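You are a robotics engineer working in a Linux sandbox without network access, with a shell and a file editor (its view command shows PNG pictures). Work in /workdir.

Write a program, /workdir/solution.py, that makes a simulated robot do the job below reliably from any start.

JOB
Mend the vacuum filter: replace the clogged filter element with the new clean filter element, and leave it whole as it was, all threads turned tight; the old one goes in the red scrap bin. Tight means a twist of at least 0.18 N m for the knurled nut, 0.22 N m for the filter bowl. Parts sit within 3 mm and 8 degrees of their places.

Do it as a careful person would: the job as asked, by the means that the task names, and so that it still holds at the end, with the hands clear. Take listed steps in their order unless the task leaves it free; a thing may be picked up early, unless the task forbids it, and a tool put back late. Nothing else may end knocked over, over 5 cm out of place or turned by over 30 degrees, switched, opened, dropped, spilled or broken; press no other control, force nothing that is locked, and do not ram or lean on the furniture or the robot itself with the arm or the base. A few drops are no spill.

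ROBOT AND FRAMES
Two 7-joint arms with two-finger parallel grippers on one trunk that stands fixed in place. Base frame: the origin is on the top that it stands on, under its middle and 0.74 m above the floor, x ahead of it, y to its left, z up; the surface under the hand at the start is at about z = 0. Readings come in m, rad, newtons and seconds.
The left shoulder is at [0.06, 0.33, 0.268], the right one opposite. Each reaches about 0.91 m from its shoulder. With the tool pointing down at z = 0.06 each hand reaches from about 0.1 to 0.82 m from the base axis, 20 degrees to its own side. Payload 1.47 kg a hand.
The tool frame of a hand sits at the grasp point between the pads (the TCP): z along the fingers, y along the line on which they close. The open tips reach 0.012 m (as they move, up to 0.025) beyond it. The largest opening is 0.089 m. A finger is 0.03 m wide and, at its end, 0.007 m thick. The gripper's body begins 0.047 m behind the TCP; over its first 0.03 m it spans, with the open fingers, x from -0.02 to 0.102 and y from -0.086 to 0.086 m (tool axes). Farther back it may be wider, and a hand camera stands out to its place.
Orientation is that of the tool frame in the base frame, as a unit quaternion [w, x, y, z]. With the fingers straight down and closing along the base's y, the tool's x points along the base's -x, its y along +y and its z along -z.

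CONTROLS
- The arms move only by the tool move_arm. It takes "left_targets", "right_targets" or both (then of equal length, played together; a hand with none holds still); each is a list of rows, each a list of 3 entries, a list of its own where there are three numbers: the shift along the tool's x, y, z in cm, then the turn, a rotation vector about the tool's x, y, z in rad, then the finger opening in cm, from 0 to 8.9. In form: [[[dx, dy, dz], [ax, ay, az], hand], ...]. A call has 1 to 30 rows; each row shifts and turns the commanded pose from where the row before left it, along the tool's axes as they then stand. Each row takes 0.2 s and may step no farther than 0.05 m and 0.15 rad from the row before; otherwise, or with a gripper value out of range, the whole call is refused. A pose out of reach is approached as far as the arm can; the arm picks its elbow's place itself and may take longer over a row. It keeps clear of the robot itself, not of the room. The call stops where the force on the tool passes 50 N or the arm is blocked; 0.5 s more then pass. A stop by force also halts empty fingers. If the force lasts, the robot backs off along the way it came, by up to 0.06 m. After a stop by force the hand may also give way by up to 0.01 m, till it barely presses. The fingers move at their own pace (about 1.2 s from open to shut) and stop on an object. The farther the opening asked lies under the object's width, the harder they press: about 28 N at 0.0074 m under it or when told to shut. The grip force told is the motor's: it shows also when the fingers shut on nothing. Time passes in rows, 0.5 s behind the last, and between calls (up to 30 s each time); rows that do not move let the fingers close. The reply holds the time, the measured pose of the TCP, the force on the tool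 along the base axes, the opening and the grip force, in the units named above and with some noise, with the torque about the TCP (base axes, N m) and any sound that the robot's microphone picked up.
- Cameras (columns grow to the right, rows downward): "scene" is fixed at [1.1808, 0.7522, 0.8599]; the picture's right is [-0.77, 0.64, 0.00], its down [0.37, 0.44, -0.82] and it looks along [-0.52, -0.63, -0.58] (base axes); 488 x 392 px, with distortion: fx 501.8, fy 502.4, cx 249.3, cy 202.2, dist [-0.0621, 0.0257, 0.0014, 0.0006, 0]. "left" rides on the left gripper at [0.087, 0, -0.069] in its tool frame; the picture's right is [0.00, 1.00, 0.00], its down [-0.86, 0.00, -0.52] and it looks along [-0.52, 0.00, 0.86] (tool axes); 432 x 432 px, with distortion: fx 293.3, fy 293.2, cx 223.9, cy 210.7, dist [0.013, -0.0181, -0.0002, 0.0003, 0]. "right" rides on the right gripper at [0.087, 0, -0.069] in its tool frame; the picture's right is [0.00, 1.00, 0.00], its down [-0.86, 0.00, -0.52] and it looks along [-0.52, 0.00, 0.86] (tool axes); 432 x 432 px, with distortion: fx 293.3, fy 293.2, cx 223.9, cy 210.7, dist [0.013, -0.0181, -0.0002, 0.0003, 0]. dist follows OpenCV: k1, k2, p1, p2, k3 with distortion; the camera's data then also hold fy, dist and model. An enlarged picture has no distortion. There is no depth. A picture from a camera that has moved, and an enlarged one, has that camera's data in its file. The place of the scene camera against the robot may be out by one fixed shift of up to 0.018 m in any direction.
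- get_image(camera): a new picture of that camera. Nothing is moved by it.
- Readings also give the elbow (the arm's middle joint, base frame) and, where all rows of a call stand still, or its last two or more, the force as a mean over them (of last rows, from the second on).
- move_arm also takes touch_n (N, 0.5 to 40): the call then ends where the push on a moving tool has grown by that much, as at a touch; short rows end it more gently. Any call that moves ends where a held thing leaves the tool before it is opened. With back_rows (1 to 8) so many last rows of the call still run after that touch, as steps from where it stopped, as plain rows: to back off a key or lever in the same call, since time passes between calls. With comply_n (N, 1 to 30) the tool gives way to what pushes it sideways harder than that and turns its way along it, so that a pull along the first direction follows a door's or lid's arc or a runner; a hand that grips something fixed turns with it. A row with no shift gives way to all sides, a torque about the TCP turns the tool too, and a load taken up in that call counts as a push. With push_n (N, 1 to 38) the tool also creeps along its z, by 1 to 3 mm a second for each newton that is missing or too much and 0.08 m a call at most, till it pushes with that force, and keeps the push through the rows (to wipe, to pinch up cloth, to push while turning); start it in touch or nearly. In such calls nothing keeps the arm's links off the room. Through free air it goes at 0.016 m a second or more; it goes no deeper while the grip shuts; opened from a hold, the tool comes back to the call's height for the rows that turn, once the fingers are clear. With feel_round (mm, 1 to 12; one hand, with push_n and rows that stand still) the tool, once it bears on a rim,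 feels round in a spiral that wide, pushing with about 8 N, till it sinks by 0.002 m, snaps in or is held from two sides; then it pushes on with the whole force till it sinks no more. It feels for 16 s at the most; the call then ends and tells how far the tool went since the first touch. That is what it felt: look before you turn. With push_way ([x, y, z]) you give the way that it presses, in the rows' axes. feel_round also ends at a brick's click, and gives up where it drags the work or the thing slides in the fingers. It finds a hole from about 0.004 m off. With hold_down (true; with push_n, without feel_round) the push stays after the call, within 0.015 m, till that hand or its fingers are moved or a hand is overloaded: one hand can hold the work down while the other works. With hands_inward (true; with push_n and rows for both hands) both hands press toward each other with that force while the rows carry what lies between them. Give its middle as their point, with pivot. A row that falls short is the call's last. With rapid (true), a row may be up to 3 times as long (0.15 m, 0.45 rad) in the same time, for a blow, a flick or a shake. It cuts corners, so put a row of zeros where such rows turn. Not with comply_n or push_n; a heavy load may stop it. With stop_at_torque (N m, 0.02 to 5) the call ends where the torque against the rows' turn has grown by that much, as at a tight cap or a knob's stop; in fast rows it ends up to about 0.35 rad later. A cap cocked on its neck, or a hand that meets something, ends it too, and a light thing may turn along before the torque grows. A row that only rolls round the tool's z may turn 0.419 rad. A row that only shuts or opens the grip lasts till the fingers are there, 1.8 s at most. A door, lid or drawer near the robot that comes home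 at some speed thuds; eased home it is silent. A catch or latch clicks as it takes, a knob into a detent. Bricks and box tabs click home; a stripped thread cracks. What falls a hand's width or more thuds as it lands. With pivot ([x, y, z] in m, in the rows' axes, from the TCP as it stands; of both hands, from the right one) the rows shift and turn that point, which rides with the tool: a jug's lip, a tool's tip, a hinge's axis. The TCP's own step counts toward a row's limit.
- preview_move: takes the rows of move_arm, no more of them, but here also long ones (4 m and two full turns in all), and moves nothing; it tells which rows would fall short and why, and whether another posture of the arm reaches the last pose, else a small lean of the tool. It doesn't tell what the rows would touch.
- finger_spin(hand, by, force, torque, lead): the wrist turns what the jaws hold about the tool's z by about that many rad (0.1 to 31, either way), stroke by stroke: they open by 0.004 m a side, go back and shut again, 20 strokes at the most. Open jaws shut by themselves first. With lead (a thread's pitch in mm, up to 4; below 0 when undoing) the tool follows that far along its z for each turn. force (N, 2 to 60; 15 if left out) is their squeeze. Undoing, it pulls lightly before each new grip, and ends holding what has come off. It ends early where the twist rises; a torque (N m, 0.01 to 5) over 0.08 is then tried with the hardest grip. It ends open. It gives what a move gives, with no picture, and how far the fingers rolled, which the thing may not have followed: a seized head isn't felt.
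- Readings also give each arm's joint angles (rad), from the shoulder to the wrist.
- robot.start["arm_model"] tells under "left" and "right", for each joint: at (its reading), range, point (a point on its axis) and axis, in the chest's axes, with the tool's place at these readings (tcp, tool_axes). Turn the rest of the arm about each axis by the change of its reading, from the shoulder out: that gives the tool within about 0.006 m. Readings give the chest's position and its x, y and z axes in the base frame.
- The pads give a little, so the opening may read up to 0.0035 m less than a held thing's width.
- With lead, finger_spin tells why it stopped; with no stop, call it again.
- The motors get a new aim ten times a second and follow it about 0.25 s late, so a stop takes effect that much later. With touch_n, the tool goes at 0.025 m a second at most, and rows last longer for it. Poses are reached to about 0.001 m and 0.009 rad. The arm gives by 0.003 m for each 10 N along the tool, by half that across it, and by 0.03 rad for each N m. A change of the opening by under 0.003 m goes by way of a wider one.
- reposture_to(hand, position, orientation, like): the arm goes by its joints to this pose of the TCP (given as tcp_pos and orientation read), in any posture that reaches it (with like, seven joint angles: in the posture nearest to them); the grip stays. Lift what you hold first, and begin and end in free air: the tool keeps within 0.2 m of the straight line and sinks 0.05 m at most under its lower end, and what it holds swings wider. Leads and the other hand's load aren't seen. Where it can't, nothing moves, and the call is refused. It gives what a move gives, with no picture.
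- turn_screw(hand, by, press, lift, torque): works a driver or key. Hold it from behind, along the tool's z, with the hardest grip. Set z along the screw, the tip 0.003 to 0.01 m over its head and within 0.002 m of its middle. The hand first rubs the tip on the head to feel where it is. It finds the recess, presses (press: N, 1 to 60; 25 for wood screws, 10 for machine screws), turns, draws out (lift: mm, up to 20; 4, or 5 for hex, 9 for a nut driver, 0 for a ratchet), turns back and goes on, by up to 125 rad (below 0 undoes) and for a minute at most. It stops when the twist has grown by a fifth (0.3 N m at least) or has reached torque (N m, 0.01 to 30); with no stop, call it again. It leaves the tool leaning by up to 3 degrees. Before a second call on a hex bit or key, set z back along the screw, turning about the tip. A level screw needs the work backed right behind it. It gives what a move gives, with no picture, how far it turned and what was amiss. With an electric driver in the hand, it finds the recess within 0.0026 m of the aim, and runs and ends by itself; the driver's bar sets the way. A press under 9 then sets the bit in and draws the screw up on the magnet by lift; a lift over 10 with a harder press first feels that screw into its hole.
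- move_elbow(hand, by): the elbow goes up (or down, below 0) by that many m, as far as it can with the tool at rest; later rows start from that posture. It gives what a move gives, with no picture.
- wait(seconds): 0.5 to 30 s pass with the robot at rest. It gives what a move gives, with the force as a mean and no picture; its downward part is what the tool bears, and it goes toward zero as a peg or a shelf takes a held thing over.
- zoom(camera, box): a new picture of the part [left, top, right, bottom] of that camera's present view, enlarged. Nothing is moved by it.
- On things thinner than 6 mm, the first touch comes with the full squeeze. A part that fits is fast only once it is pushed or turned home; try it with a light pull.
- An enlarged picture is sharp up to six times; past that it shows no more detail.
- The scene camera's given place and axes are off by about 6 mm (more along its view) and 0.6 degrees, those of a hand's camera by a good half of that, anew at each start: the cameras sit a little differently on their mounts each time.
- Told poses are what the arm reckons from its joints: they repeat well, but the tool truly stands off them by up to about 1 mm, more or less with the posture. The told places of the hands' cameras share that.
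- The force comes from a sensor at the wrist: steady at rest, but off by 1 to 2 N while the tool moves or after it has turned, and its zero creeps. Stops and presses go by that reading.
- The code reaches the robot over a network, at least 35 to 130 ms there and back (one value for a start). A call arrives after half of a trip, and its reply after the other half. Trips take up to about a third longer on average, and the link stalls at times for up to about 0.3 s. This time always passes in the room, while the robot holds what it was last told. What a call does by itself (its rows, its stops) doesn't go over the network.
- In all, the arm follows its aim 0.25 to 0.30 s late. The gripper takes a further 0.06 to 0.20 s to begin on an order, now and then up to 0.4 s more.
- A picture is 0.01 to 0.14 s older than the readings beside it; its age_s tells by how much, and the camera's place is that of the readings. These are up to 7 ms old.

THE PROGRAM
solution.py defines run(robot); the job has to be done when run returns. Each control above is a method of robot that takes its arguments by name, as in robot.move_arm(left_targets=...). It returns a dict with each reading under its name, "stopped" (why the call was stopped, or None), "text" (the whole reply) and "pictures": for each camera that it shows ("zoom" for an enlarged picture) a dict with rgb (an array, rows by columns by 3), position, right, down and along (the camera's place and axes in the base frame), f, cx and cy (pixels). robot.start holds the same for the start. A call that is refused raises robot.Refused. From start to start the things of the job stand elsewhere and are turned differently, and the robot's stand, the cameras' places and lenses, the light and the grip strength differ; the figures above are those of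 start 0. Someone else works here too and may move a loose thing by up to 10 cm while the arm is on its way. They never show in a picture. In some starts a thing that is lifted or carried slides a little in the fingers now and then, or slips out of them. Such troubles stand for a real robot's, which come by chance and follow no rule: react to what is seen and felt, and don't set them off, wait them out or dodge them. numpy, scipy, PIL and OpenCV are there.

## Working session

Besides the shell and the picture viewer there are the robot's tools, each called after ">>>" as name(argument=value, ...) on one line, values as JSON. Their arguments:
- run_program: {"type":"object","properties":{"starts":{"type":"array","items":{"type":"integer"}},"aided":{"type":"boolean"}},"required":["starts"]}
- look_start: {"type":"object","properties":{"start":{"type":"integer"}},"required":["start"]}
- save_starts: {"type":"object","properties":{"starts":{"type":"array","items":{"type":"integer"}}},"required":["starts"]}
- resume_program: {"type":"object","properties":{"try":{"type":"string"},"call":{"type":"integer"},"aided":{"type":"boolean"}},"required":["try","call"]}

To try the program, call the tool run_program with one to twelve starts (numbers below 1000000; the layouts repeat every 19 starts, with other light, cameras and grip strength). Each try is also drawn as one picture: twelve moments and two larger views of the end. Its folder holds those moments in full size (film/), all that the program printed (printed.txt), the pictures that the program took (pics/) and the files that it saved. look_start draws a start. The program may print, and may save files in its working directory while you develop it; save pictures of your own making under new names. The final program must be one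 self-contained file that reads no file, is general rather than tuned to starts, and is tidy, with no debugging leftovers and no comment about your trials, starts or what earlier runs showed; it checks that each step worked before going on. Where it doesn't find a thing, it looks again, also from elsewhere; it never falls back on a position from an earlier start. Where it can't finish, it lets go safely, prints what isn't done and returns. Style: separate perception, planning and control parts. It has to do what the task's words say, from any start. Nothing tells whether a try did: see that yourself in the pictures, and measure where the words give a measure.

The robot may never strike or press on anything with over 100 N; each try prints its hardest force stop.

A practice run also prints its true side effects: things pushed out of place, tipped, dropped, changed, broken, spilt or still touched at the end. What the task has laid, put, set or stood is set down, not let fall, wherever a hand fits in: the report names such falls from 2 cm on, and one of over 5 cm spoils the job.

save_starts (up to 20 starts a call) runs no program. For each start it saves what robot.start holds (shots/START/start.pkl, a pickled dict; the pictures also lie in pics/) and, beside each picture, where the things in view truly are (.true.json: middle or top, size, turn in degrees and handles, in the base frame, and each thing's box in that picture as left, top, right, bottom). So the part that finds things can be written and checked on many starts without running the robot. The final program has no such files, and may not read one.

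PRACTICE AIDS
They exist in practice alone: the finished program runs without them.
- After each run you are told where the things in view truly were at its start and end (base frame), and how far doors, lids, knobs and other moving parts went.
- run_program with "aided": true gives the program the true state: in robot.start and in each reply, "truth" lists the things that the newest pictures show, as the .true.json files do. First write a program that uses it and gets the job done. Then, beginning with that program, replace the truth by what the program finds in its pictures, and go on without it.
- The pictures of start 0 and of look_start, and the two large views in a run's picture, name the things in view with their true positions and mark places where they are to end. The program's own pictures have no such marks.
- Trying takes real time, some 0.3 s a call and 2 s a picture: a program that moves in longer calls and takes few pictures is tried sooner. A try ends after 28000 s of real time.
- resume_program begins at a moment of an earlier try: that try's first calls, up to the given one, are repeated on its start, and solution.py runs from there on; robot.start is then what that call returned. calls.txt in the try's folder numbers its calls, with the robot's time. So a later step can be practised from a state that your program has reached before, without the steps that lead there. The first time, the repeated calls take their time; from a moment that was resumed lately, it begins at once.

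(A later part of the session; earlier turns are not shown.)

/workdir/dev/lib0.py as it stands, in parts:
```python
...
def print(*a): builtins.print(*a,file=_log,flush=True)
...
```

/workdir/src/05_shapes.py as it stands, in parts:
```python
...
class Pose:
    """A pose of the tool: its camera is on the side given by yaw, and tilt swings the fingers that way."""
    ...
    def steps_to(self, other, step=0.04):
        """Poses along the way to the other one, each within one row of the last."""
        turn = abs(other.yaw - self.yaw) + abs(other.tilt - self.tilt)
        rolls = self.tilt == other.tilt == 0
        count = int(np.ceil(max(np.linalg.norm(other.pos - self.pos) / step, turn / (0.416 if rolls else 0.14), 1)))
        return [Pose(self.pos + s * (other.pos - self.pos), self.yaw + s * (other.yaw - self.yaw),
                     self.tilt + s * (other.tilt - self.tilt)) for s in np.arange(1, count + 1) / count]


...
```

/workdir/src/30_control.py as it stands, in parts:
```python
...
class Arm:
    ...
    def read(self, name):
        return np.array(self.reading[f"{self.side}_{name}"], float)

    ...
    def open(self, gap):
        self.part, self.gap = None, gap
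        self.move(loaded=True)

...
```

```bash
cd /workdir && cat src/20_planning.py src/30_control.py
```

```text
# ======================================================================== planning

SWINGS = np.linspace(-2.4, 2.4, 17)     # yaws of the tool, from the way that the arm points


def bearing(side, point):
    """The way that the arm points when it works at the point."""
    x, y, _ = point - SHOULDERS[side]
    return float(np.arctan2(y, x))


def spare_reach(side, places, tool_z=-UP):
    """How far each place of the TCP is from being too far off, or too near, for the arm."""
    flange = places - 0.247 * tool_z - SHOULDERS[side]
    along = flange @ tool_z
    across = np.linalg.norm(flange - along[..., None] * tool_z, axis=-1)
    return np.minimum(0.644 - np.hypot(along, across - 0.076), apart(places, SHOULDERS[side]) - 0.17)


def lookout(side, point, swing):
    """A pose high over the point, or as near to that as the arm comfortably gets."""
    way = bearing(side, point)
    distance = np.clip(apart(point, SHOULDERS[side]), 0.3, 0.58)
    return Pose(at(SHOULDERS[side] + distance * heading(way), 0.32), way + swing)


def passing_gap(part):
    """A finger gap that passes round the part."""
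    return 2 * part.radius + 0.019


def upright_tilt(grip):
    """The tilt of the tool at which a part, lying so in the tool frame, is upright."""
    tilt = float(np.arctan2(grip.axis[0], -grip.axis[2]))
    return tilt if abs(tilt) > 0.025 else 0.0


class Bench:
    """What is known of the table and the things on it, and the choice of poses and ways among them."""

    def __init__(self, views, stud):
        self.stud = stud
        self.bin = None
        self.fitted = [OLD, CAP, NUT, BOWL]
        self.loose = {}
        self.cells = grid((0.35, 0.0), 0.8, 0.005)
        self.bare = bare_table(views, self.cells) | (apart(self.cells, stud) < 0.08)
        self.clutter = None

    def map_clutter(self, views):
        """Whatever is neither bare table nor a known thing counts as clutter: leaflet, wall, table's edge."""
        from_bin = outside_box(self.in_bin_axes(self.cells), BIN_OUTSIDE)
        self.bare |= (from_bin < 0.02) | (from_bin < 0.1) & np.any([view.shows("red", self.cells) for view in views], 0)
        for lie in self.loose.values():
            self.bare |= apart(self.cells, lie.foot) < 0.035
        self.bare |= ndimage.binary_closing(self.bare, np.ones((4, 4)))
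        self.clutter = 0.005 * (ndimage.distance_transform_edt(self.bare) - ndimage.distance_transform_edt(~self.bare))

    def in_bin_axes(self, points):
        return (points - self.bin[0]) @ about_z(self.bin[1])

    def from_clutter(self, points):
        index = np.moveaxis((points[..., :2] - self.cells[0, 0, :2]) / 0.005, -1, 0)
        return ndimage.map_coordinates(self.clutter, index, order=1, mode="nearest")

    def filter_top(self):
        return max([STUD_TOP] + [part.seat + part.height for part in self.fitted])

    def posts(self, but=None):
        """Upright cylinders (middle, radius, height) round the filter, the loose parts and the robot's feet."""
        posts = [(self.stud, 0.073, 0.014), (self.stud, 0.055, 0.05), (self.stud, 0.028, self.filter_top()),
                 (np.zeros(3), 0.05, 0.12), (np.array([0.04, 0, 0]), 0.035, 0.12), (np.array([-0.05, 0, 0]), 0.05, 0.5)]
        posts += [(shoulder, 0.07, 0.35) for shoulder in SHOULDERS.values()]
        for part, lie in self.loose.items():
            if part is not but:
                skin, middle = lie.skin(part), lie.point(part.height / 2)
                posts.append((middle, apart(skin, middle).max(), skin[:, 2].max()))
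        return posts

    def clearance(self, points, but=None):
        """Distance of points from everything but the table top and the named part."""
        z, clutter, local = points[..., 2], self.from_clutter(points), self.in_bin_axes(points)
        sides = [(apart(points, middle) - radius, z - top) for middle, radius, top in self.posts(but)]
        sides.append((np.maximum(outside_box(local, BIN_OUTSIDE), -outside_box(local, BIN_INSIDE)), z - BIN_RIM))
        gaps = [np.where((a > 0) & (b > 0), np.hypot(a, b), np.maximum(a, b)) for a, b in sides]
        slope = np.max([clutter, 0.37 * (z - 0.03) + 0.93 * clutter, z - 0.27], 0)
        return np.min(gaps + [slope], 0)

    def room(self, places, axes, balls, but=None, enough=0.025):
        """The least clearance of the balls for each place of the tool; more all round counts a little."""
        gaps = self.clearance(places[..., None, :] + balls[:, :3] @ axes.T, but) - balls[:, 3]
        return np.minimum(gaps.min(-1), enough) + 0.05 * (np.minimum(gaps, 0.05).mean(-1) - 0.05)

    def route(self, side, start, goal, balls):
        """Waypoints up, across and down, as low as leaves room."""
        def merit(way):
            steps = way[0].steps_to(way[1], 0.02)
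            room = min(self.room(p.pos, p.axes, balls, enough=0.015) for p in steps)
            short = min(min(spare_reach(side, p.pos, p.axes[:, 2]) for p in way[:2]), 0)
            return room + 3 * short - 0.02 * (way[0].pos[2] + way[1].pos[2])
        return max(([start.at(max(z, start.pos[2])), goal.at(max(z, goal.pos[2])), goal]
                    for z in np.arange(0.12, 0.41, 0.02)), key=merit)

    def free_spot(self, part, sides):
        """A place near the filter where the part can stand clear of everything, in easy reach of those arms."""
        spots = grid(self.stud, 0.35, 0.01)
        gaps = [self.from_clutter(spots) - 0.04, outside_box(self.in_bin_axes(spots), BIN_OUTSIDE) - 0.015]
        gaps += [apart(spots, middle) - radius - min(0.4 * top, 0.05) for middle, radius, top in self.posts(part)]
        room = np.minimum(np.min(gaps, 0) - part.radius - 0.3 * part.height, 0.042)
        reach = np.minimum(np.min([spare_reach(side, spots + 0.15 * UP) for side in sides], 0), 0.11)
        merit = 5 * room + 2 * reach + 10 * np.minimum(reach - 0.01, 0) - apart(spots, self.stud)
        return spots[np.unravel_index(merit.argmax(), merit.shape)]

    def poses_at(self, side, tool_point, place, balls, part, tilts, swing):
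        """Poses that bring a point of the tool to a place, with their merits, best first."""
        options = []
        for turn, tilt in product(SWINGS, tilts):
            pose = pose_with(tool_point, place, bearing(side, place) + turn, tilt)
            if spare_reach(side, np.array([pose.pos, pose.pos + 0.1 * UP]), pose.axes[:, 2]).min() > 0:
                room = self.room(pose.pos, pose.axes, balls, part)
                options.append((room - 0.0005 * abs(turn - swing) - 0.06 * abs(tilt), pose))
        return sorted(options, key=lambda option: -option[0])

    def bin_poses(self, side, grip, tilts):
        """Poses that stand the gripped old element in the bin, or hold it just over its floor, best first."""
        local = np.array(list(product(np.linspace(-0.015, 0.015, 5), np.linspace(-0.025, 0.045, 8), (0, 0.007, 0.014, 0.028))))
        places = local @ about_z(self.bin[1]).T + self.bin[0]
        skin = grip.skin(OLD)
        balls = np.vstack([hand_balls(2 * OLD.radius + 0.008), np.c_[skin, np.zeros(len(skin))]])
        options = []
        for turn, tilt in product(np.linspace(-2.4, 2.4, 25), tilts):
            pose = pose_with(grip.point(OLD.height / 2), np.zeros(3), bearing(side, self.bin[0]) + turn, tilt)
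            tools = places + at(pose.pos, BIN_FLOOR - (skin @ pose.axes[2]).min())
            reach = np.minimum(*(spare_reach(side, tools + z * UP, pose.axes[:, 2]) for z in (0, 0.09)))
            if reach.max() > 0:
                merit = (self.room(tools, pose.axes, balls, OLD, 0.015) - 0.5 * local[:, 2] + 0.2 * np.minimum(reach, 0.02)
                         - 0.005 * tilt - 0.02 * abs(tilt - upright_tilt(grip)) - 0.0003 * abs(turn) - (reach < 0))
                options.append((merit.max(), replace(pose, pos=tools[merit.argmax()])))
        return sorted(options, key=lambda option: -option[0])

    def scrap_plans(self):
        """For each arm that reaches the bin, best first: merit, arm, and the tilt to take the old element with."""
        plans = []
        for side in SHOULDERS:
            merits = []
            for tilt in (0.0, 0.2, 0.35, 0.5, 0.6, 0.7, 0.8):
                up = Pose(np.zeros(3), 0.0, tilt).axes[2]
                grip = Lie(PAD * UP - OLD.hold * up, up)
                merits += [(merit, side, tilt) for merit, _ in self.bin_poses(side, grip, [tilt])[:1]]
            plans += sorted(merits)[-1:]
        return sorted(plans, reverse=True)


# ======================================================================== control

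class Trouble(Exception):
    """A step did not work."""


class Dropped(Trouble):
    """The part has left the fingers."""


class Arm:
    """One arm with its gripper and camera. It keeps track of the pose that the robot was last told."""

    def __init__(self, robot, side):
        self.robot, self.side = robot, side
        self.reading = robot.start
        self.gap = WIDE_OPEN
        self.part = self.grip = None
        self.stud = None
        self.parked = False
        self.eye_shift = np.zeros(3)
        self.home = bearing(side, self.place)
        self.lens = dict(robot.start["pictures"][side])
        self.lens["position"] = np.array(self.lens["position"]) - self.place
        for key in ("position", "right", "down", "along"):
            self.lens[key] = np.array(self.lens[key]) @ self.axes
        self.adopt_measured()

    def read(self, name):
        return np.array(self.reading[f"{self.side}_{name}"], float)

    @property
    def place(self):
        return self.read("tcp_pos")

    @property
    def axes(self):
        return Rotation.from_quat(np.roll(self.read("orientation"), -1)).as_matrix()

    @property
    def wrist(self):
        """The last joint's angle, counted like yaw."""
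        return self.read("joint angles")[6] * (1 if self.side == "left" else -1)

    @property
    def swing(self):
        return self.pose.yaw - bearing(self.side, self.pose.pos)

    def adopt_measured(self):
        """Go on from where the tool is measured to be."""
        axes = self.told_axes = self.axes
        near = bearing(self.side, self.place) + self.wrist
        yaw = near + wrapped(np.arctan2(axes[0, 1], -axes[1, 1]) - near)
        tilt = np.arctan2(axes[2, 0], -axes[2, 2])
        self.pose = Pose(self.place, yaw, tilt if abs(tilt) > 0.025 else 0.0)

    def rows(self, poses, gap):
        place, axes, rows = self.pose.pos, self.told_axes, []
        for pose in poses:
            turn = Rotation.from_matrix(axes.T @ pose.axes).as_rotvec()
            rows.append([np.round(100 * (pose.pos - place) @ axes, 5).tolist(), np.round(turn, 7).tolist(), round(100 * gap, 2)])
            place, axes = pose.pos, pose.axes
        return rows

    def steps(self, goals, step):
        poses = [] if np.allclose(self.told_axes, self.pose.axes) else [self.pose]
        for start, goal in zip((self.pose, *goals), goals):
            if not (np.allclose(start.pos, goal.pos) and np.allclose((start.yaw, start.tilt), (goal.yaw, goal.tilt))):
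                poses += start.steps_to(goal, step)
        return poses or [self.pose]

    def can_go(self, *goals):
        poses = self.steps(goals, 0.08)
        poses = poses[::-1][::len(poses) // 30 + 1][::-1]
        try:
            return "every row is in reach" in self.robot.preview_move(**{f"{self.side}_targets": self.rows(poses, self.gap)})
        except self.robot.Refused:
            return False

    def move(self, *goals, step=0.04, loaded=False, **options):
        """Go through the poses. True if a touch or twist that was asked for ended the move."""
        poses = self.steps(goals, step)
        self.parked = False
        while poses:
            batch, poses = poses[:30], poses[30:]
            self.reading = self.robot.move_arm(**{f"{self.side}_targets": self.rows(batch, self.gap)}, **options)
            self.pose, self.told_axes = batch[-1], batch[-1].axes
            stopped = self.reading["stopped"]
            miss = np.linalg.norm(self.place - self.pose.pos) + 0.05 * np.linalg.norm(self.axes - self.told_axes)
            if stopped and "touch_n" in options and apart(self.place, self.pose.pos) < 0.003:
                self.pose = self.pose.at(self.place[2])
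            elif stopped or "push_n" in options or miss > (0.008 if loaded else 0.0025):
                self.adopt_measured()
            if self.part and not self.holds(self.part):
                part, self.part = self.part, None
                raise Dropped(f"the {part.name} slipped out of the fingers")
            if stopped and options or "push_n" in options:
                return True
            if stopped or miss > 0.01:
                raise Trouble(f"the {self.side} arm did not get where it was sent")
        return False

    def settle(self):
        """Trim the told pose until the measured one is where it was meant to be."""
        wanted = self.pose.pos
        for _ in range(3):
            if apart(self.place, wanted) < 0.0003:
                break
            self.move(self.pose.moved(0.8 * at(wanted - self.place, 0)))

    def lower(self, z, force=4):
        """Go straight down to that height. True if something was touched first."""
        return self.move(self.pose.at(z), step=0.005, touch_n=force)

    def open(self, gap):
        self.part, self.gap = None, gap
        self.move(loaded=True)

    def holds(self, part):
        return abs(self.read("finger_gap") - 2 * part.radius) < 0.0045

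    def shut(self, part):
        self.gap = 2 * part.radius - 0.01
        self.move(loaded=True)
        if not self.holds(part) or self.read("finger_force") < 8:
            self.move(loaded=True)
        if not self.holds(part):
            self.open(passing_gap(part))
            raise Trouble(f"the fingers did not close on the {part.name}")

    def take(self, part, lie):
        """Note that the part, lying so, is now in the hand."""
        axis = unit((lie.axis @ self.axes) * [1, 0, 1])
        self.part, self.grip = part, Lie(((lie.foot - self.place) @ self.axes) * [1, 0, 1], axis)

    def held(self):
        return Lie(self.place + self.axes @ self.grip.foot, self.axes @ self.grip.axis)

    def balls(self):
        """Balls that fill the hand and what it holds."""
        if not self.part:
            return hand_balls(self.gap)
        skin = self.grip.skin(self.part)
        return np.vstack([hand_balls(passing_gap(self.part)), np.c_[skin, np.zeros(len(skin))]])

    def use_tool(self, name, **arguments):
        self.reading = getattr(self.robot, name)(hand=self.side, **arguments)
        self.adopt_measured()

    def raise_elbow(self):
        """Bring the elbow back over the line from shoulder to hand, if it has strayed."""
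        across = heading(bearing(self.side, self.place) + np.pi / 2)
        if abs((self.read("elbow") - SHOULDERS[self.side]) @ across) > 0.04:
            self.use_tool("move_elbow", by=0.2)

    def park(self):
        """Stand the arm up over its own foot, out of the other arm's way."""
        if not self.parked:
            over, top = (Pose(at(SHOULDERS[self.side] + out * heading(self.home), z), self.home)
                         for out, z in ((0.3, 0.57), (0.22, 0.63)))
            way = [lookout(self.side, self.place, self.swing)] if self.place[2] < 0.3 else []
            self.move(*way, over, top, step=0.048)
            self.parked = True

    def picture(self):
        hidden = list(finger_corners(float(self.read("finger_gap"))) @ self.axes.T + self.place)
        if self.part:
            hidden.append(self.held().skin(self.part))
        picture = self.robot.get_image(camera=self.side)["pictures"][self.side]
        return View(picture, self.axes @ self.eye_shift, hidden)

    def close_up(self, points, margin):
        """An enlarged view of the points and that much around them."""
        lens = View(self.lens, self.eye_shift)
        pixels, depths = lens.project((points - self.place) @ self.axes)
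        size = min(lens.clear.shape)
        half = np.clip(np.ptp(pixels, axis=0).max() / 2 + margin * lens.focal[0] / depths.mean(), size / 12, size / 2)
        middle = np.clip((pixels.min(0) + pixels.max(0)) / 2, half, size - half)
        box = np.rint(np.r_[middle - half, middle + half]).astype(int).tolist()
        return View(self.robot.zoom(camera=self.side, box=box)["pictures"]["zoom"], self.axes @ self.eye_shift)
```

```bash
cd /workdir && cat src/40_job.py; cat dev/build.sh dev/wrap.py
```

```text
STROKE = 5.4    # turn of the wrist between two grips on a thread


def convincing(part, match):
    return match > (0.4 if part is BOWL else 0.5)


class Job:
    """The steps of the repair. One arm works at a time while the other stands clear."""

    def __init__(self, robot):
        self.arms = {side: Arm(robot, side) for side in SHOULDERS}
        self.arm = self.main = self.bench = None

    def steps(self):
        steps = [("find the filter, the clean element and the bin", self.survey)]
        steps += [(f"take off the {part.name}", lambda part=part: self.remove(part)) for part in (BOWL, NUT, CAP)]
        steps += [("put the clogged element in the bin", self.scrap)]
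        return steps + [(f"fit the {part.name}", lambda part=part: self.install(part)) for part in (NEW, CAP, NUT, BOWL)]

    # ---- getting about

    def use(self, side):
        """Work with that arm from now on."""
        for arm in self.arms.values():
            if arm.side != side:
                arm.park()
        self.arm = self.arms[side]
        return self.arm

    def way_to(self, goal):
        return self.bench.route(self.arm.side, self.arm.pose, goal, self.arm.balls())

    def travel(self, goal):
        self.arm.move(*self.way_to(goal))

    def over(self, pose):
        """The pose raised so far that hand and load are above the loose things."""
        balls = self.arm.balls()
        return pose.at(max(pose.pos[2], 0.1 - (balls[:, :3] @ pose.axes[2] - balls[:, 3]).min()))

    def first_reachable(self, options):
        for _, pose in options[:25]:
            if self.arm.can_go(*self.way_to(self.over(pose)), pose):
                return pose
        return None

    def withdraw(self):
        """Go straight up, clear of the loose things and, when over it, of the filter."""
        arm = self.arm
        high = self.over(arm.pose.at(0)).pos[2]
        if apart(arm.place, self.bench.stud) < 0.06:
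            high += self.bench.filter_top() - 0.1 + 0.014
        if high > arm.pose.pos[2]:
            arm.move(arm.pose.at(high), step=0.025)

    # ---- finding things

    def look_round(self, arm, pose):
        """Three wide views, a third of a turn apart, starting from that pose."""
        arm.gap, views = arm.gap if arm.part else WIDE_OPEN, []
        way = -np.copysign(2.1, pose.yaw - bearing(arm.side, pose.pos))
        for i in range(3):
            if i or pose is not arm.pose:
                arm.move(replace(pose, yaw=pose.yaw + i * way))
            views.append(arm.picture())
        return views

    def look_over(self, point):
        return self.look_round(self.arm, lookout(self.arm.side, point, np.copysign(2.1, self.arm.swing)))

    def survey(self):
        views = [view for arm in self.arms.values() for view in self.look_round(arm, arm.pose)]
        scrap_bin = find_bin(views)
        for stud in find_filter(views):
            things = np.array([stud, stud, scrap_bin[0] if scrap_bin else stud])
            self.main = min(SHOULDERS, key=lambda side: ((apart(things, SHOULDERS[side]) - 0.43) ** 4).sum())
            arm = self.use(self.main)
            arm.move(replace(arm.pose, yaw=bearing(arm.side, arm.place) - np.copysign(2.1, arm.swing)))
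            views += self.look_over(stud)
            stud = at(min(find_filter(views[-3:]) or [stud], key=lambda place: apart(place, stud)), NUT.seat)
            nut, match = fit_standing(arm.close_up(Lie(stud, UP).skin(NUT), 0.025), NUT, stud, 0.02, 0.007)
            if match > 0.45:
                break
        else:
            raise Trouble("the filter is not in sight")
        self.bench = bench = Bench(views, at(nut.foot, 0))
        bench.bin = find_bin(views)
        points = grid(bench.stud, 0.5, 0.005)
        score = find_loose(views, NEW, points) * (apart(points, bench.stud) > 0.06)
        for place in peaks(points, score, 0.1, 1):
            bench.loose[NEW] = Lie(place, UP)
        bench.map_clutter(views)
        self.calibrate()
        bench.stud = arm.stud

    def calibrate(self):
        """Look at the filter from three sides: that gives its axis, and how the camera sits on the hand."""
        arm, bench = self.arm, self.bench
        part = [part for part in bench.fitted if part is not BOWL][-1]
        foot = at(bench.stud, part.seat)
        arm.gap, rows, seen = WIDE_OPEN, [], []
        for swing in np.copysign(2.1, arm.swing) * np.array([1, 0, -1]):
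            self.travel(Pose(at(foot, bench.filter_top() + 0.03), bearing(arm.side, foot) + swing))
            if not swing:
                arm.raise_elbow()
            lie, match = fit_standing(arm.close_up(Lie(foot, UP).skin(part), 0.025), part, foot, 0.024, 0.007)
            if match > 0.45:
                rows.append(np.c_[np.eye(3)[:, :2], -arm.axes])
                seen.append(lie.foot - part.seat * UP)
        if len(seen) < 2:
            raise Trouble("the top of the filter is not to be made out")
        rows, seen = np.vstack(rows), np.concatenate(seen)
        answer = np.linalg.lstsq(rows, seen, rcond=None)[0]
        if abs(rows @ answer - seen).max() > 0.0015:
            raise Trouble("the views of the filter disagree")
        arm.stud, arm.eye_shift = at(answer, 0), arm.eye_shift + answer[2:]

    def see_fitted(self, part):
        """How the part sits on the filter."""
        arm = self.arm
        view = arm.close_up(Lie(at(arm.stud, part.seat + 0.004), UP).skin(part), 0.01)
        lie, match = fit_on_stud(view, part, arm.stud)
        if not convincing(part, match):
            raise Trouble(f"the {part.name} is not seen straight on the filter")
        return lie

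    def see_loose(self, part, reach):
        """Measure the part where it is thought to stand. False if it is not there."""
        old = self.bench.loose[part]
        unsure = 0.007 if self.arm.stud is None else 0.0
        lie, match = fit_standing(self.arm.close_up(old.skin(part), reach + 0.004), part, old.foot, reach, unsure)
        if convincing(part, match):
            self.bench.loose[part] = Lie(at(lie.foot, 0), UP)
        return convincing(part, match)

    def see_held(self):
        """Measure how the part now sits in the fingers."""
        arm = self.arm
        lie, match = fit_held(arm.close_up(arm.held().skin(arm.part), 0.01), arm.part, arm.held(), arm.axes)
        if convincing(arm.part, match):
            arm.take(arm.part, lie)

    def seek(self, part, near):
        """Look for a part that is not where it was."""
        arm, bench = self.arm, self.bench
        bench.loose.pop(part, None)
        self.withdraw()
        views = self.look_over(near)
        points = grid(near, 0.3, 0.004)
        score = find_loose(views, part, points) * (bench.clearance(points + 0.01 * UP) > 0)
        for place in peaks(points, score, 0.08, 3):
            bench.loose[part] = Lie(place, UP)
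            self.travel(lookout(arm.side, place, arm.swing))
            if self.see_loose(part, 0.025):
                return
        raise Trouble(f"the {part.name} is not to be found")

    # ---- on the table

    def pick_up(self, part, sides, tilts=(0.0,)):
        """Take the part from the table with one of those arms."""
        bench = self.bench
        for _ in range(4):
            lie = bench.loose[part]
            options = {side: bench.poses_at(side, PAD * UP, lie.point(part.hold), hand_balls(passing_gap(part)),
                                            part, tilts, 2.4 if part.pitch else self.arm.swing) for side in sides}
            for side in filter(options.get, sides):
                arm = self.use(side)
                pose = self.first_reachable(options[side])
                if pose:
                    break
            else:
                raise Trouble(f"the {part.name} is out of reach")
            arm.gap = passing_gap(part)
            self.travel(self.over(pose))
            if not self.see_loose(part, 0.022):
                self.seek(part, lie.foot)
                continue
            arm.move(self.over(pose.moved(bench.loose[part].foot - lie.foot)))
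            touched = arm.lower(pose.pos[2]) and arm.place[2] > pose.pos[2] + 0.003
            if touched or not self.see_loose(part, 0.006):
                self.withdraw()
                continue
            goal = pose.moved(bench.loose[part].foot - lie.foot)
            if apart(goal.pos, arm.place) > 0.0006:
                arm.move(arm.pose.moved(at(goal.pos - arm.place, 0)))
            arm.shut(part)
            arm.take(part, bench.loose.pop(part))
            return
        raise Trouble(f"the {part.name} could not be picked up")

    def put_aside(self):
        """Stand the held part on a free spot of the table."""
        arm, bench, part = self.arm, self.bench, self.arm.part
        spot = bench.free_spot(part, [arm.side])
        pose = self.first_reachable(bench.poses_at(arm.side, arm.grip.foot, spot, arm.balls(), part,
                                                   [upright_tilt(arm.grip)], arm.swing))
        if not pose:
            raise Trouble(f"there is no place for the {part.name}")
        self.travel(self.over(pose))
        self.see_held()
        arm.lower(arm.pose.pos[2] - arm.held().skin(part)[:, 2].min() - 0.004, 3)
        bench.loose[part] = Lie(at(arm.held().foot, 0), UP)
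        arm.open(passing_gap(part))
        self.withdraw()

    def drop_in_bin(self):
        arm, bench = self.arm, self.bench
        tilts = [upright_tilt(arm.grip)]
        pose = self.first_reachable(bench.bin_poses(arm.side, arm.grip, tilts))
        self.travel(self.over(pose))
        self.see_held()
        find_bin([arm.picture()])
        arm.lower(pose.pos[2] - 0.004, 3)
        arm.open(2 * OLD.radius + 0.01)
        self.withdraw()
        arm.picture()

    # ---- on the filter

    def grip_pose(self, part, foot_z, yaw, tilt=0.0):
        return pose_with(PAD * UP, at(self.arm.stud, foot_z + part.hold), yaw, tilt)

    def regrip(self, part, way):
        """Open, wind the wrist back for a stroke that way (+1 undoes), and grip again. Gives the part's height."""
        arm = self.arm
        if arm.gap < 2 * part.radius:
            arm.open(2 * part.radius + 0.011)
        arm.move(Pose(at(arm.stud, arm.pose.pos[2]), self.middle_yaw() - way * STROKE / 2))
        foot_z = self.see_fitted(part).foot[2]
        arm.move(self.grip_pose(part, foot_z, arm.pose.yaw))
        arm.shut(part)
        return foot_z

    def middle_yaw(self):
        """The yaw over the filter at which the wrist is in the middle of its range."""
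        arm = self.arm
        return bearing(arm.side, arm.stud) + arm.swing - 1.06 * arm.wrist

    def unscrew(self, part):
        """Turn the part off under a light pull, until it follows a lift."""
        arm = self.arm
        lead = part.pitch * STROKE / (2 * np.pi)
        heights = []
        for _ in range(14):
            heights.append(self.regrip(part, 1))
            start = arm.pose
            if len(heights) > 2 and heights[-1] - heights[-3] < 0.6 * lead and heights[-1] < part.seat + part.travel / 2:
                arm.use_tool("finger_spin", by=-2.0, force=60, lead=-1000 * part.pitch)
                heights = []
                continue
            slow = [start.screwed(arm.stud, turn, 0) for turn in np.arange(0.06, 0.5, 0.06)] if len(heights) == 1 else []
            end = start.screwed(arm.stud, STROKE, lead)
            arm.move(*slow, (slow or [start])[-1].moved(0.0015 * UP), end.moved(0.0015 * UP), loaded=True)
            if heights[-1] + lead > part.seat + 0.7 * part.travel:
                if not arm.move(end.moved(0.0065 * UP), step=0.0025, touch_n=4, loaded=True):
                    arm.take(part, Lie(at(arm.place, arm.place[2] - start.pos[2] + heights[-1]), UP))
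                    return
            arm.move(end, loaded=True)
        raise Trouble(f"the {part.name} does not come off its thread")

    def take_off(self, part, tilt=0.0):
        """Lift the topmost part off the filter."""
        arm, bench = self.arm, self.bench
        if arm.stud is None:
            self.calibrate()
        swing = -2.4 if part.pitch else 0.0 if part is OLD else np.clip(arm.swing, -2, 2)
        pose = self.grip_pose(part, part.seat, bearing(arm.side, arm.stud) + swing, tilt)
        arm.gap = passing_gap(part)
        self.travel(pose.at(bench.filter_top() + 0.04))
        lie = self.see_fitted(part)
        z = pose.pos[2] + lie.foot[2] - part.seat
        if arm.lower(z, 6) and arm.place[2] > z + 0.003:
            raise Trouble(f"the fingers do not get round the {part.name}")
        if part.pitch:
            self.unscrew(part)
        else:
            arm.shut(part)
            arm.take(part, lie)
        bench.fitted.remove(part)
        self.withdraw()

    def put_on(self):
        """Bring the held part down over the stud until it rests on its seat or on the start of its thread."""
        arm, bench, part = self.arm, self.bench, self.arm.part
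        yaw = bearing(arm.side, arm.stud) + (2.4 if part.pitch else arm.swing)
        entry, rest = bench.filter_top(), part.seat + part.travel

        def foot_at(z):
            return pose_with(arm.grip.foot, at(arm.stud, z), yaw, upright_tilt(arm.grip))

        self.travel(foot_at(entry + 0.016))
        for attempt in range(4):
            self.see_held()
            arm.move(foot_at(entry + 0.003))
            if entry - rest > 0.03:
                arm.lower(foot_at(rest + 0.012).pos[2])
            arm.settle()
            arm.lower(foot_at(rest - 0.005).pos[2], 3 if part.pitch else 7)
            if arm.held().foot[2] < rest + 0.0012:
                bench.fitted.append(part)
                return
            arm.move(foot_at(entry + 0.01))
        raise Trouble(f"the {part.name} does not go on")

    def wind_up(self, part):
        """Turn on in small steps from a fresh grip. Gives the greatest twist that the part bore."""
        arm = self.arm
        rest, most = arm.read("torque")[2], 0.0
        for i in range(9):
            arm.move(arm.pose.screwed(arm.stud, -0.1, 0), loaded=True)
            most = max(most, arm.read("torque")[2] - rest)
            if most > 1.75 * part.tight or i > 1 and most < 0.8 * part.tight:
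                break
        return most

    def screw_down(self, part):
        """Turn the held part down its thread until it is seated and tight."""
        arm = self.arm
        lead = part.pitch * STROKE / (2 * np.pi)
        start, count = arm.pose.moved(-0.0005 * UP), 36 if arm.pose.tilt else 12
        arm.move(*(start.screwed(arm.stud, -4.8 * s, -0.6 * lead * s) for s in np.linspace(0, 1, count + 1)),
                 loaded=True, stop_at_torque=0.25)
        arm.part, stopped = None, False
        for _ in range(14):
            high = self.regrip(part, -1) - part.seat
            if stopped or high < 0.0002:
                if self.wind_up(part) > 1.4 * part.tight:
                    return
            start = arm.pose
            turn = self.middle_yaw() - STROKE / 2 - start.yaw
            stopped = arm.move(start.screwed(arm.stud, turn, -np.clip(high, 0, lead)), loaded=True, stop_at_torque=0.25)
        raise Trouble(f"the {part.name} does not get tight")

    # ---- whole steps

    def remove(self, part):
        self.use(self.main)
        self.take_off(part)
        self.put_aside()

    def scrap(self):
        plans = self.bench.scrap_plans()
        _, side, tilt = max(plans, key=lambda plan: plan[0] + 0.005 * (plan[1] == self.main))
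        if spare_reach(self.main, self.bench.loose[NEW].point(0.1)) < 0.03:
            self.use(next(s for s in SHOULDERS if s != self.main))
            self.calibrate()
        self.use(side)
        self.take_off(OLD, tilt)
        self.drop_in_bin()

    def install(self, part):
        self.pick_up(part, sorted(SHOULDERS, key=lambda side: side != self.main))
        self.put_on()
        if part.pitch:
            self.screw_down(part)
        self.arm.open(passing_gap(part))
        self.withdraw()
        if abs(self.see_fitted(part).foot[2] - part.seat) > 0.002:
            raise Trouble(f"the {part.name} is not down on its seat")


def run(robot):
    job = Job(robot)
    for name, step in job.steps():
        step()
#!/bin/bash
cd /workdir; cat src/*.py > solution.py; for f in "$@"; do cat dev/$f.py >> solution.py; done; python3 -m py_compile solution.py && wc -l solution.py


# ---- development logging
import time as _time, traceback as _tb, pickle as _pk
np.set_printoptions(precision=4,suppress=True,linewidth=220)
_log=open('log.txt','w')
def _p(*a): print(*a,file=_log,flush=True)
def _fmt(x):
    if isinstance(x,Lie): return f'Lie{np.round(x.foot*1e3,1)}{np.round(x.axis,2)}'
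    if isinstance(x,Pose): return f'Pose{np.round(x.pos*1e3,1)},{x.yaw:.2f},{x.tilt:.2f}'
    if isinstance(x,Part): return x.name
    if isinstance(x,(list,tuple)): return '['+','.join(_fmt(i) for i in x[:4])+']'
    if isinstance(x,(float,np.floating)): return f'{x:.4f}'
    if isinstance(x,np.ndarray): return str(x) if x.size<7 else 'arr'
    return str(x) if isinstance(x,(str,int,bool,np.bool_,type(None))) else '.'
def _trace(owner,name,enter=False):
    f=owner[name] if isinstance(owner,dict) else getattr(owner,name)
    def g(*a,**k):
        if enter: _p('>>',name,_fmt(a[1:]))
        t=_time.process_time()
        try: r=f(*a,**k)
        except Exception as e:
            _p('!!',name,repr(e)); raise
        if not enter or r is not None: _p('  =',name,_fmt(a[1:2]),_fmt(r),f'{_time.process_time()-t:.1f}s')
        if name=='take': _p('  = grip',_fmt(a[0].grip))
        if name=='calibrate': _p('  = stud',a[0].arm.stud,a[0].arm.eye_shift)
        return r
    if isinstance(owner,dict): owner[name]=g
    else: setattr(owner,name,g)
for _n in list(globals()):
    if _n.startswith('fit_') or _n in('find_filter','find_bin'): _trace(globals(),_n)
for _n in('free_spot','scrap_plans'): _trace(Bench,_n)
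_trace(Arm,'take',True)
for _n,_f in list(vars(Job).items()):
    if callable(_f) and _n not in('__init__','steps','way_to','over','grip_pose','middle_yaw','see_fitted','see_held','see_loose','withdraw','look_round','look_over'): _trace(Job,_n,True)
class _Proxy:
    def __init__(s,r): s._r=r; s.Refused=r.Refused; s.start={k:v for k,v in r.start.items() if k!='truth'}; s._n=0; s._T={}
    def __getattr__(s,name):
        def f(**k):
            s._n+=1; r=getattr(s._r,name)(**k)
            side=k.get('hand') or ('left' if 'left_targets' in k else 'right')
            o={a:b for a,b in k.items() if 'targets' not in a}
            if name=='preview_move':
                if 'every row is in reach' not in r: _p('   ',s._n,'preview',r['text'][:200].replace('\n',' '))
            elif side+'_tcp_pos' in r:
                g=lambda n:r[side+'_'+n]
                ex={a[:14]:(b[:150] if isinstance(b,str) else b) for a,b in r.items() if not a.startswith(('left','right','chest','stopped in')) and a not in('text','pictures','truth','time_s') and b is not None}
                if 'stopped' in ex: ex['stopped']=ex['stopped'].replace('stopped in row ','').split('; the commanded')[0].replace('the force on the tool changed by as much as was asked','touch').replace('the torque grew by the amount asked','torque')
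                _p('   ',s._n,r['time_s'],side[0],name[:11],len(k.get(side+'_targets',[])),o or '',np.round(np.array(g('tcp_pos'))*1e3,1),'F',g('wrist_force'),'Tz',g('torque')[2],'gap',g('finger_gap'),g('finger_force'),'q',np.round(g('joint angles'),1),ex or '')
            else: _p('   ',s._n,name,o)
            for t in r.get('truth',[]):
                if 'centre' in t:
                    v=(t['centre'],t['tilt'])
                    if s._T.get(t['name'])!=v: _p('        T',t['name'],t['centre'],'tilt',t['tilt'],'yaw',t['yaw'],t['foot_top_z'])
                    s._T[t['name']]=v
            return {a:b for a,b in r.items() if a!='truth'}
        return f
_run=run
def run(robot):
    try: _run(_Proxy(robot))
    except Exception:
        _p(_tb.format_exc()); print(_tb.format_exc()[-300:])
```

```bash
cd /workdir && cat runs/015_start12/log.txt | cut -c1-250 | tail -40; ls runs; cat shots/12/pics/*scene*.true.json 2>/dev/null | head -80; cat dev/lib0.py | head -120
```

```text
    10 get_image {'camera': 'right'}
  = find_bin [] [[0.254 0.2   0.   ],4.0492] 1.6s
  = find_filter [] [[0.39 0.03 0.  ],[ 0.19  -0.695  0.   ],[ 0.22 -0.69  0.  ]] 0.6s
>> use [right]
!! use Refused('row 1 steps farther than a row can; nothing moved')
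!! survey Refused('row 1 steps farther than a row can; nothing moved')
Traceback (most recent call last):
  File "solution.py", line 1199, in run
    try: _run(_Proxy(robot))
         ~~~~^^^^^^^^^^^^^^^
  File "solution.py", line 1139, in run
    step()
    ~~~~^^
  File "solution.py", line 1160, in g
    try: r=f(*a,**k)
           ~^^^^^^^^
  File "solution.py", line 850, in survey
    arm = self.use(self.main)
  File "solution.py", line 1160, in g
    try: r=f(*a,**k)
           ~^^^^^^^^
  File "solution.py", line 799, in use
    arm.park()
    ~~~~~~~~^^
  File "solution.py", line 752, in park
    self.move(*way, over, top, step=0.048)
    ~~~~~~~~~^^^^^^^^^^^^^^^^^^^^^^^^^^^^^
  File "solution.py", line 676, in move
    self.reading = self.robot.move_arm(**{f"{self.side}_targets": self.rows(batch, self.gap)}, **options)
                   ~~~~~~~~~~~~~~~~~~~^^^^^^^^^^^^^^^^^^^^^^^^^^^^^^^^^^^^^^^^^^^^^^^^^^^^^^^^^^^^^^^^^^^
  File "solution.py", line 1179, in f
    s._n+=1; r=getattr(s._r,name)(**k)
               ~~~~~~~~~~~~~~~~~~^^^^^
Refused: row 1 steps farther than a row can; nothing moved

002_start7
003_start3
004_start3
005_start3
006_start10
006_start3
007_start3
008_start3
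009_start3
010_start3
011_start12
011_start14
011_start15
011_start17
011_start23
011_start31
011_start33
011_start34
011_start36
011_start4
011_start42
011_start50
012_start19
012_start20
012_start21
012_start22
012_start24
012_start25
012_start26
012_start27
012_start28
012_start29
012_start30
012_start32
013_start12
013_start14
013_start15
013_start16
013_start17
013_start35
013_start37
013_start4
013_start9
014_start3
015_start12
{"time_s": 0.0, "things": [{"name": "clean filter element", "centre": [0.351, -0.197, 0.028], "size": [0.034, 0.034, 0.056], "yaw": 36.0, "tilt": 0, "foot_top_z": [0.0, 0.056], "box": [264, 318, 288, 359]}, {"name": "baffle cap", "centre": [0.39, 0.03, 0.1], "size": [0.041, 0.041, 0.012], "yaw": -90.0, "tilt": 0, "foot_top_z": [0.094, 0.106], "box": [242, 206, 265, 223]}, {"name": "knurled nut", "centre": [0.39, 0.03, 0.114], "size": [0.026, 0.026, 0.016], "yaw": -90.0, "tilt": 0, "foot_top_z": [0.106, 0.122], "box": [246, 200, 260, 212]}, {"name": "filter bowl", "centre": [0.39, 0.03, 0.088], "size": [0.056, 0.056, 0.092], "yaw": -90.0, "tilt": 0, "foot_top_z": [0.042, 0.134], "box": [237, 190, 269, 247]}, {"name": "clogged filter element", "centre": [0.39, 0.03, 0.07], "size": [0.034, 0.034, 0.056], "yaw": -90.0, "tilt": 0, "foot_top_z": [0.042, 0.098], "box": [243, 219, 262, 241]}, {"name": "red scrap bin", "top": [0.263, 0.193, 0.003], "size": [0.076, 0.12], "yaw": -128.0}, {"name": "red scrap bin", "centre": [0.253, 0.201, 0.038], "size": [0.102, 0.17, 0.075], "yaw": -128.0, "tilt": 0, "foot_top_z": [0.0, 0.075], "box": [119, 173, 210, 238]}, {"name": "leaflet", "centre": [0.698, 0.007, 0.133], "size": [0.42, 0.193, 0.265], "yaw": -87.0, "tilt": 0, "foot_top_z": [0.0, 0.265], "box": [311, 70, 505, 315]}]}import numpy as np, cv2, pickle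, time
from scipy.spatial.transform import Rotation as Rot
np.set_printoptions(precision=4,suppress=True,linewidth=200)
def quatR(q): return Rot.from_quat([q[1],q[2],q[3],q[0]]).as_matrix()
def down(yaw): # yaw = direction of the tool's x (camera side)
    c,s=np.cos(yaw),np.sin(yaw)
    return np.array([[c,s,0],[s,-c,0],[0,0,-1.]])
class Arm:
    def __init__(s,robot,side):
        s.r=robot; s.side=side; s.last=robot.start
        if side+'_tcp_pos' not in s.last: s.last=robot.wait(seconds=0.5)
        s.gap=s.last[side+'_finger_gap'] if s.last[side+'_finger_force']<3 else 0; s.cp=s.p; s.cR=s.R
    def get(s,k): return np.array(s.last[s.side+'_'+k])
    @property
    def p(s): return s.get('tcp_pos')
    @property
    def R(s): return quatR(s.get('orientation'))
    def show(s,tag=''):
        R=s.R
        ex={k[:14]:(v[:110] if isinstance(v,str) else v) for k,v in s.last.items() if not k.startswith(('left','right','chest','stopped in')) and k not in('text','pictures','truth','time_s') and v is not None}
        print(tag,'t',s.last['time_s'],'p',s.p,'yaw %.3f'%np.arctan2(R[1,0],R[0,0]),'z',R[:2,2],'F',s.get('wrist_force'),'T',s.get('torque'),'gap',s.get('finger_gap'),s.get('finger_force'),'q7',s.get('joint angles')[6],list(ex.items()))
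    def rows(s,rows,**k):
        s.last=s.r.move_arm(**{s.side+'_targets':rows},**k)
        for r in rows:
            s.cp=s.cp+s.cR@np.array(r[0])/100; s.cR=s.cR@Rot.from_rotvec(r[1]).as_matrix()
        if s.last['stopped'] or 'push_n' in k:
            s.cp=np.r_[s.cp[:2],s.p[2]] if np.linalg.norm(s.cp[:2]-s.p[:2])<0.002 else s.p
            rv=Rot.from_matrix(s.cR.T@s.R).as_rotvec(); s.cR=s.cR@Rot.from_rotvec([0,0,rv[2]]).as_matrix()
        return s.last
    def roll(s,ang,dz=0,per=0.41,pre=0,**k):
        n=int(np.ceil(abs(ang)/per))
        return s.rows([[[0,0,0],[0,0,0],s.gap*100]]*pre+[[[0,0,dz*100/n],[0,0,ang/n],s.gap*100]]*n,**k)
    def go(s,p=None,R=None,gap=None,step=0.04,still=0,**k):
        p=s.cp if p is None else np.array(p); R=s.cR if R is None else R
        if gap is not None: s.gap=gap
        p0,R0=s.cp,s.cR
        rv=Rot.from_matrix(R0.T@R).as_rotvec()
        n=max(1,int(np.ceil(max(np.linalg.norm(p-p0)/step,np.linalg.norm(rv)/0.14))))
        rows=[]
        for i in range(n):
            Ri=R0@Rot.from_rotvec(rv*i/n).as_matrix()
            rows.append([(Ri.T@(p-p0)/n*100).tolist(),(rv/n).tolist(),min(8.9,s.gap*100)])
        rows+=[[[0,0,0],[0,0,0],min(8.9,s.gap*100)]]*still
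        for i in range(0,len(rows),30):
            s.rows(rows[i:i+30],**k)
            if s.last['stopped']: break
        return s.last
    def grip(s,g):
        s.gap=g; return s.rows([[[0,0,0],[0,0,0],g*100]])
    def call(s,name,**k):
        s.last=getattr(s.r,name)(hand=s.side,**k); s.cp=s.p; s.cR=s.R; return s.last
def truth(robot,cam='scene'):
    r=robot.get_image(camera=cam)
    return {t['name']:t for t in r['truth']}
def pt(robot,names,cam='scene'):
    T=truth(robot,cam)
    for n in T:
        if any(k in n for k in names): print('    ',n,{k:v for k,v in T[n].items() if k in('centre','yaw','tilt','foot_top_z')})
def project(pic,P):
    d=np.asarray(P,float)-pic['position']
    z=d@pic['along']
    return np.stack([pic['f']*(d@pic['right'])/z+pic['cx'],pic['f']*(d@pic['down'])/z+pic['cy']],-1)
def zoomat(robot,cam,P,rad):
    pic=robot.get_image(camera=cam)['pictures'][cam]
    u=project(pic,P); h=rad*pic['f']/((np.array(P)-pic['position'])@pic['along'])
    H,W=pic['rgb'].shape[:2]
    h=min(h,H/2); u=np.clip(u,h,[W-h,H-h])
    return robot.zoom(camera=cam,box=[int(u[0]-h),int(u[1]-h),int(u[0]+h),int(u[1]+h)])['pictures']['zoom']
import builtins
_log=open('log.txt','w')
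def print(*a): builtins.print(*a,file=_log,flush=True)
Z=np.array([0,0,1.])
def unscrew(a,pitch,open_gap,n):
    for i in range(n):
        a.grip(0.0); z=a.cp[2]; f0=a.get('wrist_force')[2]
        a.go(a.cp+0.0015*Z)
        a.roll(-4.6,-pitch*4.6/6.283); a.show('turned')
        if a.get('wrist_force')[2]-f0>-1.6:
            a.go(a.cp+0.002*Z); a.show('pull')
            if a.get('wrist_force')[2]-f0>-2.5: return True
        a.go(np.r_[a.cp[:2],z+pitch*4.6/6.283])
        a.gap=open_gap; a.roll(4.6,pre=2)
def setdown(a,B,z):
    a.go(B+a.cp[2]*Z,down(np.pi))
    a.go(B+(z+0.005)*Z)
    a.go(B+(z-0.01)*Z,touch_n=3,step=0.002); a.show('touch')
def fine(a,p,R=None,**k):
    R=a.cR if R is None else R
    a.go(p,R,**k)
    for i in range(2):
        e=np.linalg.norm(a.p-p); er=Rot.from_matrix(R.T@a.R).magnitude()
        if e<0.0004 and er<0.005: break
        a.cp=a.p; a.cR=a.R; a.go(p,R)
def screw(a,pitch,open_gap,n,name,tq):
    for i in range(n):
        if i: a.grip(0.0)
        z=a.cp[2]
        if i<1: a.go(a.cp-0.0007*Z); a.show('press')
        a.roll(4.6,pitch*4.6/6.283,stop_at_torque=tq); a.show('turned'); 
        if a.last['stopped']: print(a.last['stopped']); pt(a.r,[name],'right'); return
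        if i<2: pt(a.r,[name],'right')
        if i<1: a.go(np.r_[a.cp[:2],z-pitch*4.6/6.283])
        a.gap=open_gap; a.roll(-4.6,pre=2)
```

View /workdir/start0/pics/000_scene.png

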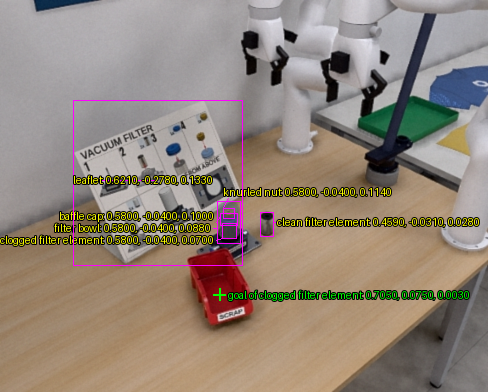

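```bash
cd /workdir && cat > solution.py <<'E'
def run(robot):
    s=1
    for d in ([0,0,0.05],[0,0,0.2],[0,0,0.5],[0,0,1],[0,0,3],[0.01,0,0],[0.05,0,0],[0.1,0,0],[0.2,0,0],[0.5,0,0],[1,0,0],[3,0,0]):
        try:
            robot.move_arm(right_targets=[[[s*x for x in d],[0,0,s*0.41],8.9]]); print(d,'ok'); s=-s
        except robot.Refused as e: print(d,'refused')
    for t in (1e-6,1e-4,1e-3,0.005,0.02):
        try:
            robot.move_arm(right_targets=[[[0,0,0],[s*t,0,s*0.41],8.9]]); print(t,'ok'); s=-s
        except robot.Refused as e: print(t,'refused')
E
```

```text
(no output)
```

>>> run_program(starts=[12], aided=true)

```text
start 12: the program ran to its end; ended at 8 s after 17 calls; force stops 0; side effects: none; picture: runs/016_start12/film.png
truly, at the start (base frame, m): clean filter element middle [0.351, -0.197, 0.028], turned 36.0 degrees; baffle cap middle [0.39, 0.03, 0.1], turned -90.0 degrees; knurled nut middle [0.39, 0.03, 0.114], turned -90.0 degrees; filter bowl middle [0.39, 0.03, 0.088], turned -90.0 degrees; clogged filter element middle [0.39, 0.03, 0.07], turned -90.0 degrees; red scrap bin top [0.263, 0.193, 0.003], turned -128.0 degrees; red scrap bin middle [0.253, 0.201, 0.038], turned -128.0 degrees; leaflet middle [0.698, 0.007, 0.133], turned -87.0 degrees
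truly, at the end (base frame, m): clean filter element middle [0.351, -0.197, 0.028], turned 36.0 degrees; baffle cap middle [0.39, 0.03, 0.1], turned -90.0 degrees; knurled nut middle [0.39, 0.03, 0.114], turned -90.0 degrees; filter bowl middle [0.39, 0.03, 0.088], turned -90.0 degrees; clogged filter element middle [0.39, 0.03, 0.07], turned -90.0 degrees; red scrap bin top [0.263, 0.193, 0.003], turned -128.0 degrees; red scrap bin middle [0.253, 0.201, 0.038], turned -128.0 degrees; leaflet middle [0.698, 0.007, 0.133], turned -87.0 degrees
[0, 0, 0.05] ok
[0, 0, 0.2] refused
[0, 0, 0.5] refused
[0, 0, 1] refused
[0, 0, 3] refused
[0.01, 0, 0] ok
[0.05, 0, 0] ok
[0.1, 0, 0] ok
[0.2, 0, 0] refused
[0.5, 0, 0] refused
[1, 0, 0] refused
[3, 0, 0] refused
1e-06 ok
0.0001 ok
0.001 ok
0.005 ok
0.02 ok
```

```bash
cd /workdir && python3 - <<'E'
import re
p='src/05_shapes.py'; s=open(p).read()
old=s[s.index("        turn = abs(other.yaw - self.yaw) + abs(other.tilt"):s.index("        return [Pose(self.pos + s *")]
new='''        way, turn = np.linalg.norm(other.pos - self.pos), abs(other.yaw - self.yaw) + abs(other.tilt - self.tilt)
        count = max(way / step, turn / 0.145)
        if self.tilt == other.tilt == 0:    # rows that barely shift may roll faster
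            count = min(count, max(way / 0.00095, turn / 0.416))
        count = max(int(np.ceil(count)), 1)
'''
open(p,'w').write(s.replace(old,new))
E
dev/build.sh wrap
```

```text
1203 solution.py
```

>>> run_program(starts=[12], aided=true)

```text
start 12: the program ran to its end; ended at 450 s after 295 calls; force stops 0; side effects: none; picture: runs/017_start12/film.png
truly, at the start (base frame, m): clean filter element middle [0.351, -0.197, 0.028], turned 36.0 degrees; baffle cap middle [0.39, 0.03, 0.1], turned -90.0 degrees; knurled nut middle [0.39, 0.03, 0.114], turned -90.0 degrees; filter bowl middle [0.39, 0.03, 0.088], turned -90.0 degrees; clogged filter element middle [0.39, 0.03, 0.07], turned -90.0 degrees; red scrap bin top [0.263, 0.193, 0.003], turned -128.0 degrees; red scrap bin middle [0.253, 0.201, 0.038], turned -128.0 degrees; leaflet middle [0.698, 0.007, 0.133], turned -87.0 degrees
truly, at the end (base frame, m): clean filter element middle [0.39, 0.03, 0.07], turned -73.0 degrees; baffle cap middle [0.39, 0.03, 0.1], turned 133.0 degrees; knurled nut middle [0.39, 0.03, 0.114], turned 39.0 degrees; filter bowl middle [0.39, 0.03, 0.088], turned 56.0 degrees; clogged filter element middle [0.268, 0.189, 0.031], turned -78.0 degrees; red scrap bin top [0.263, 0.193, 0.003], turned -128.0 degrees; red scrap bin middle [0.253, 0.201, 0.038], turned -128.0 degrees; leaflet middle [0.698, 0.007, 0.133], turned -87.0 degrees
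```

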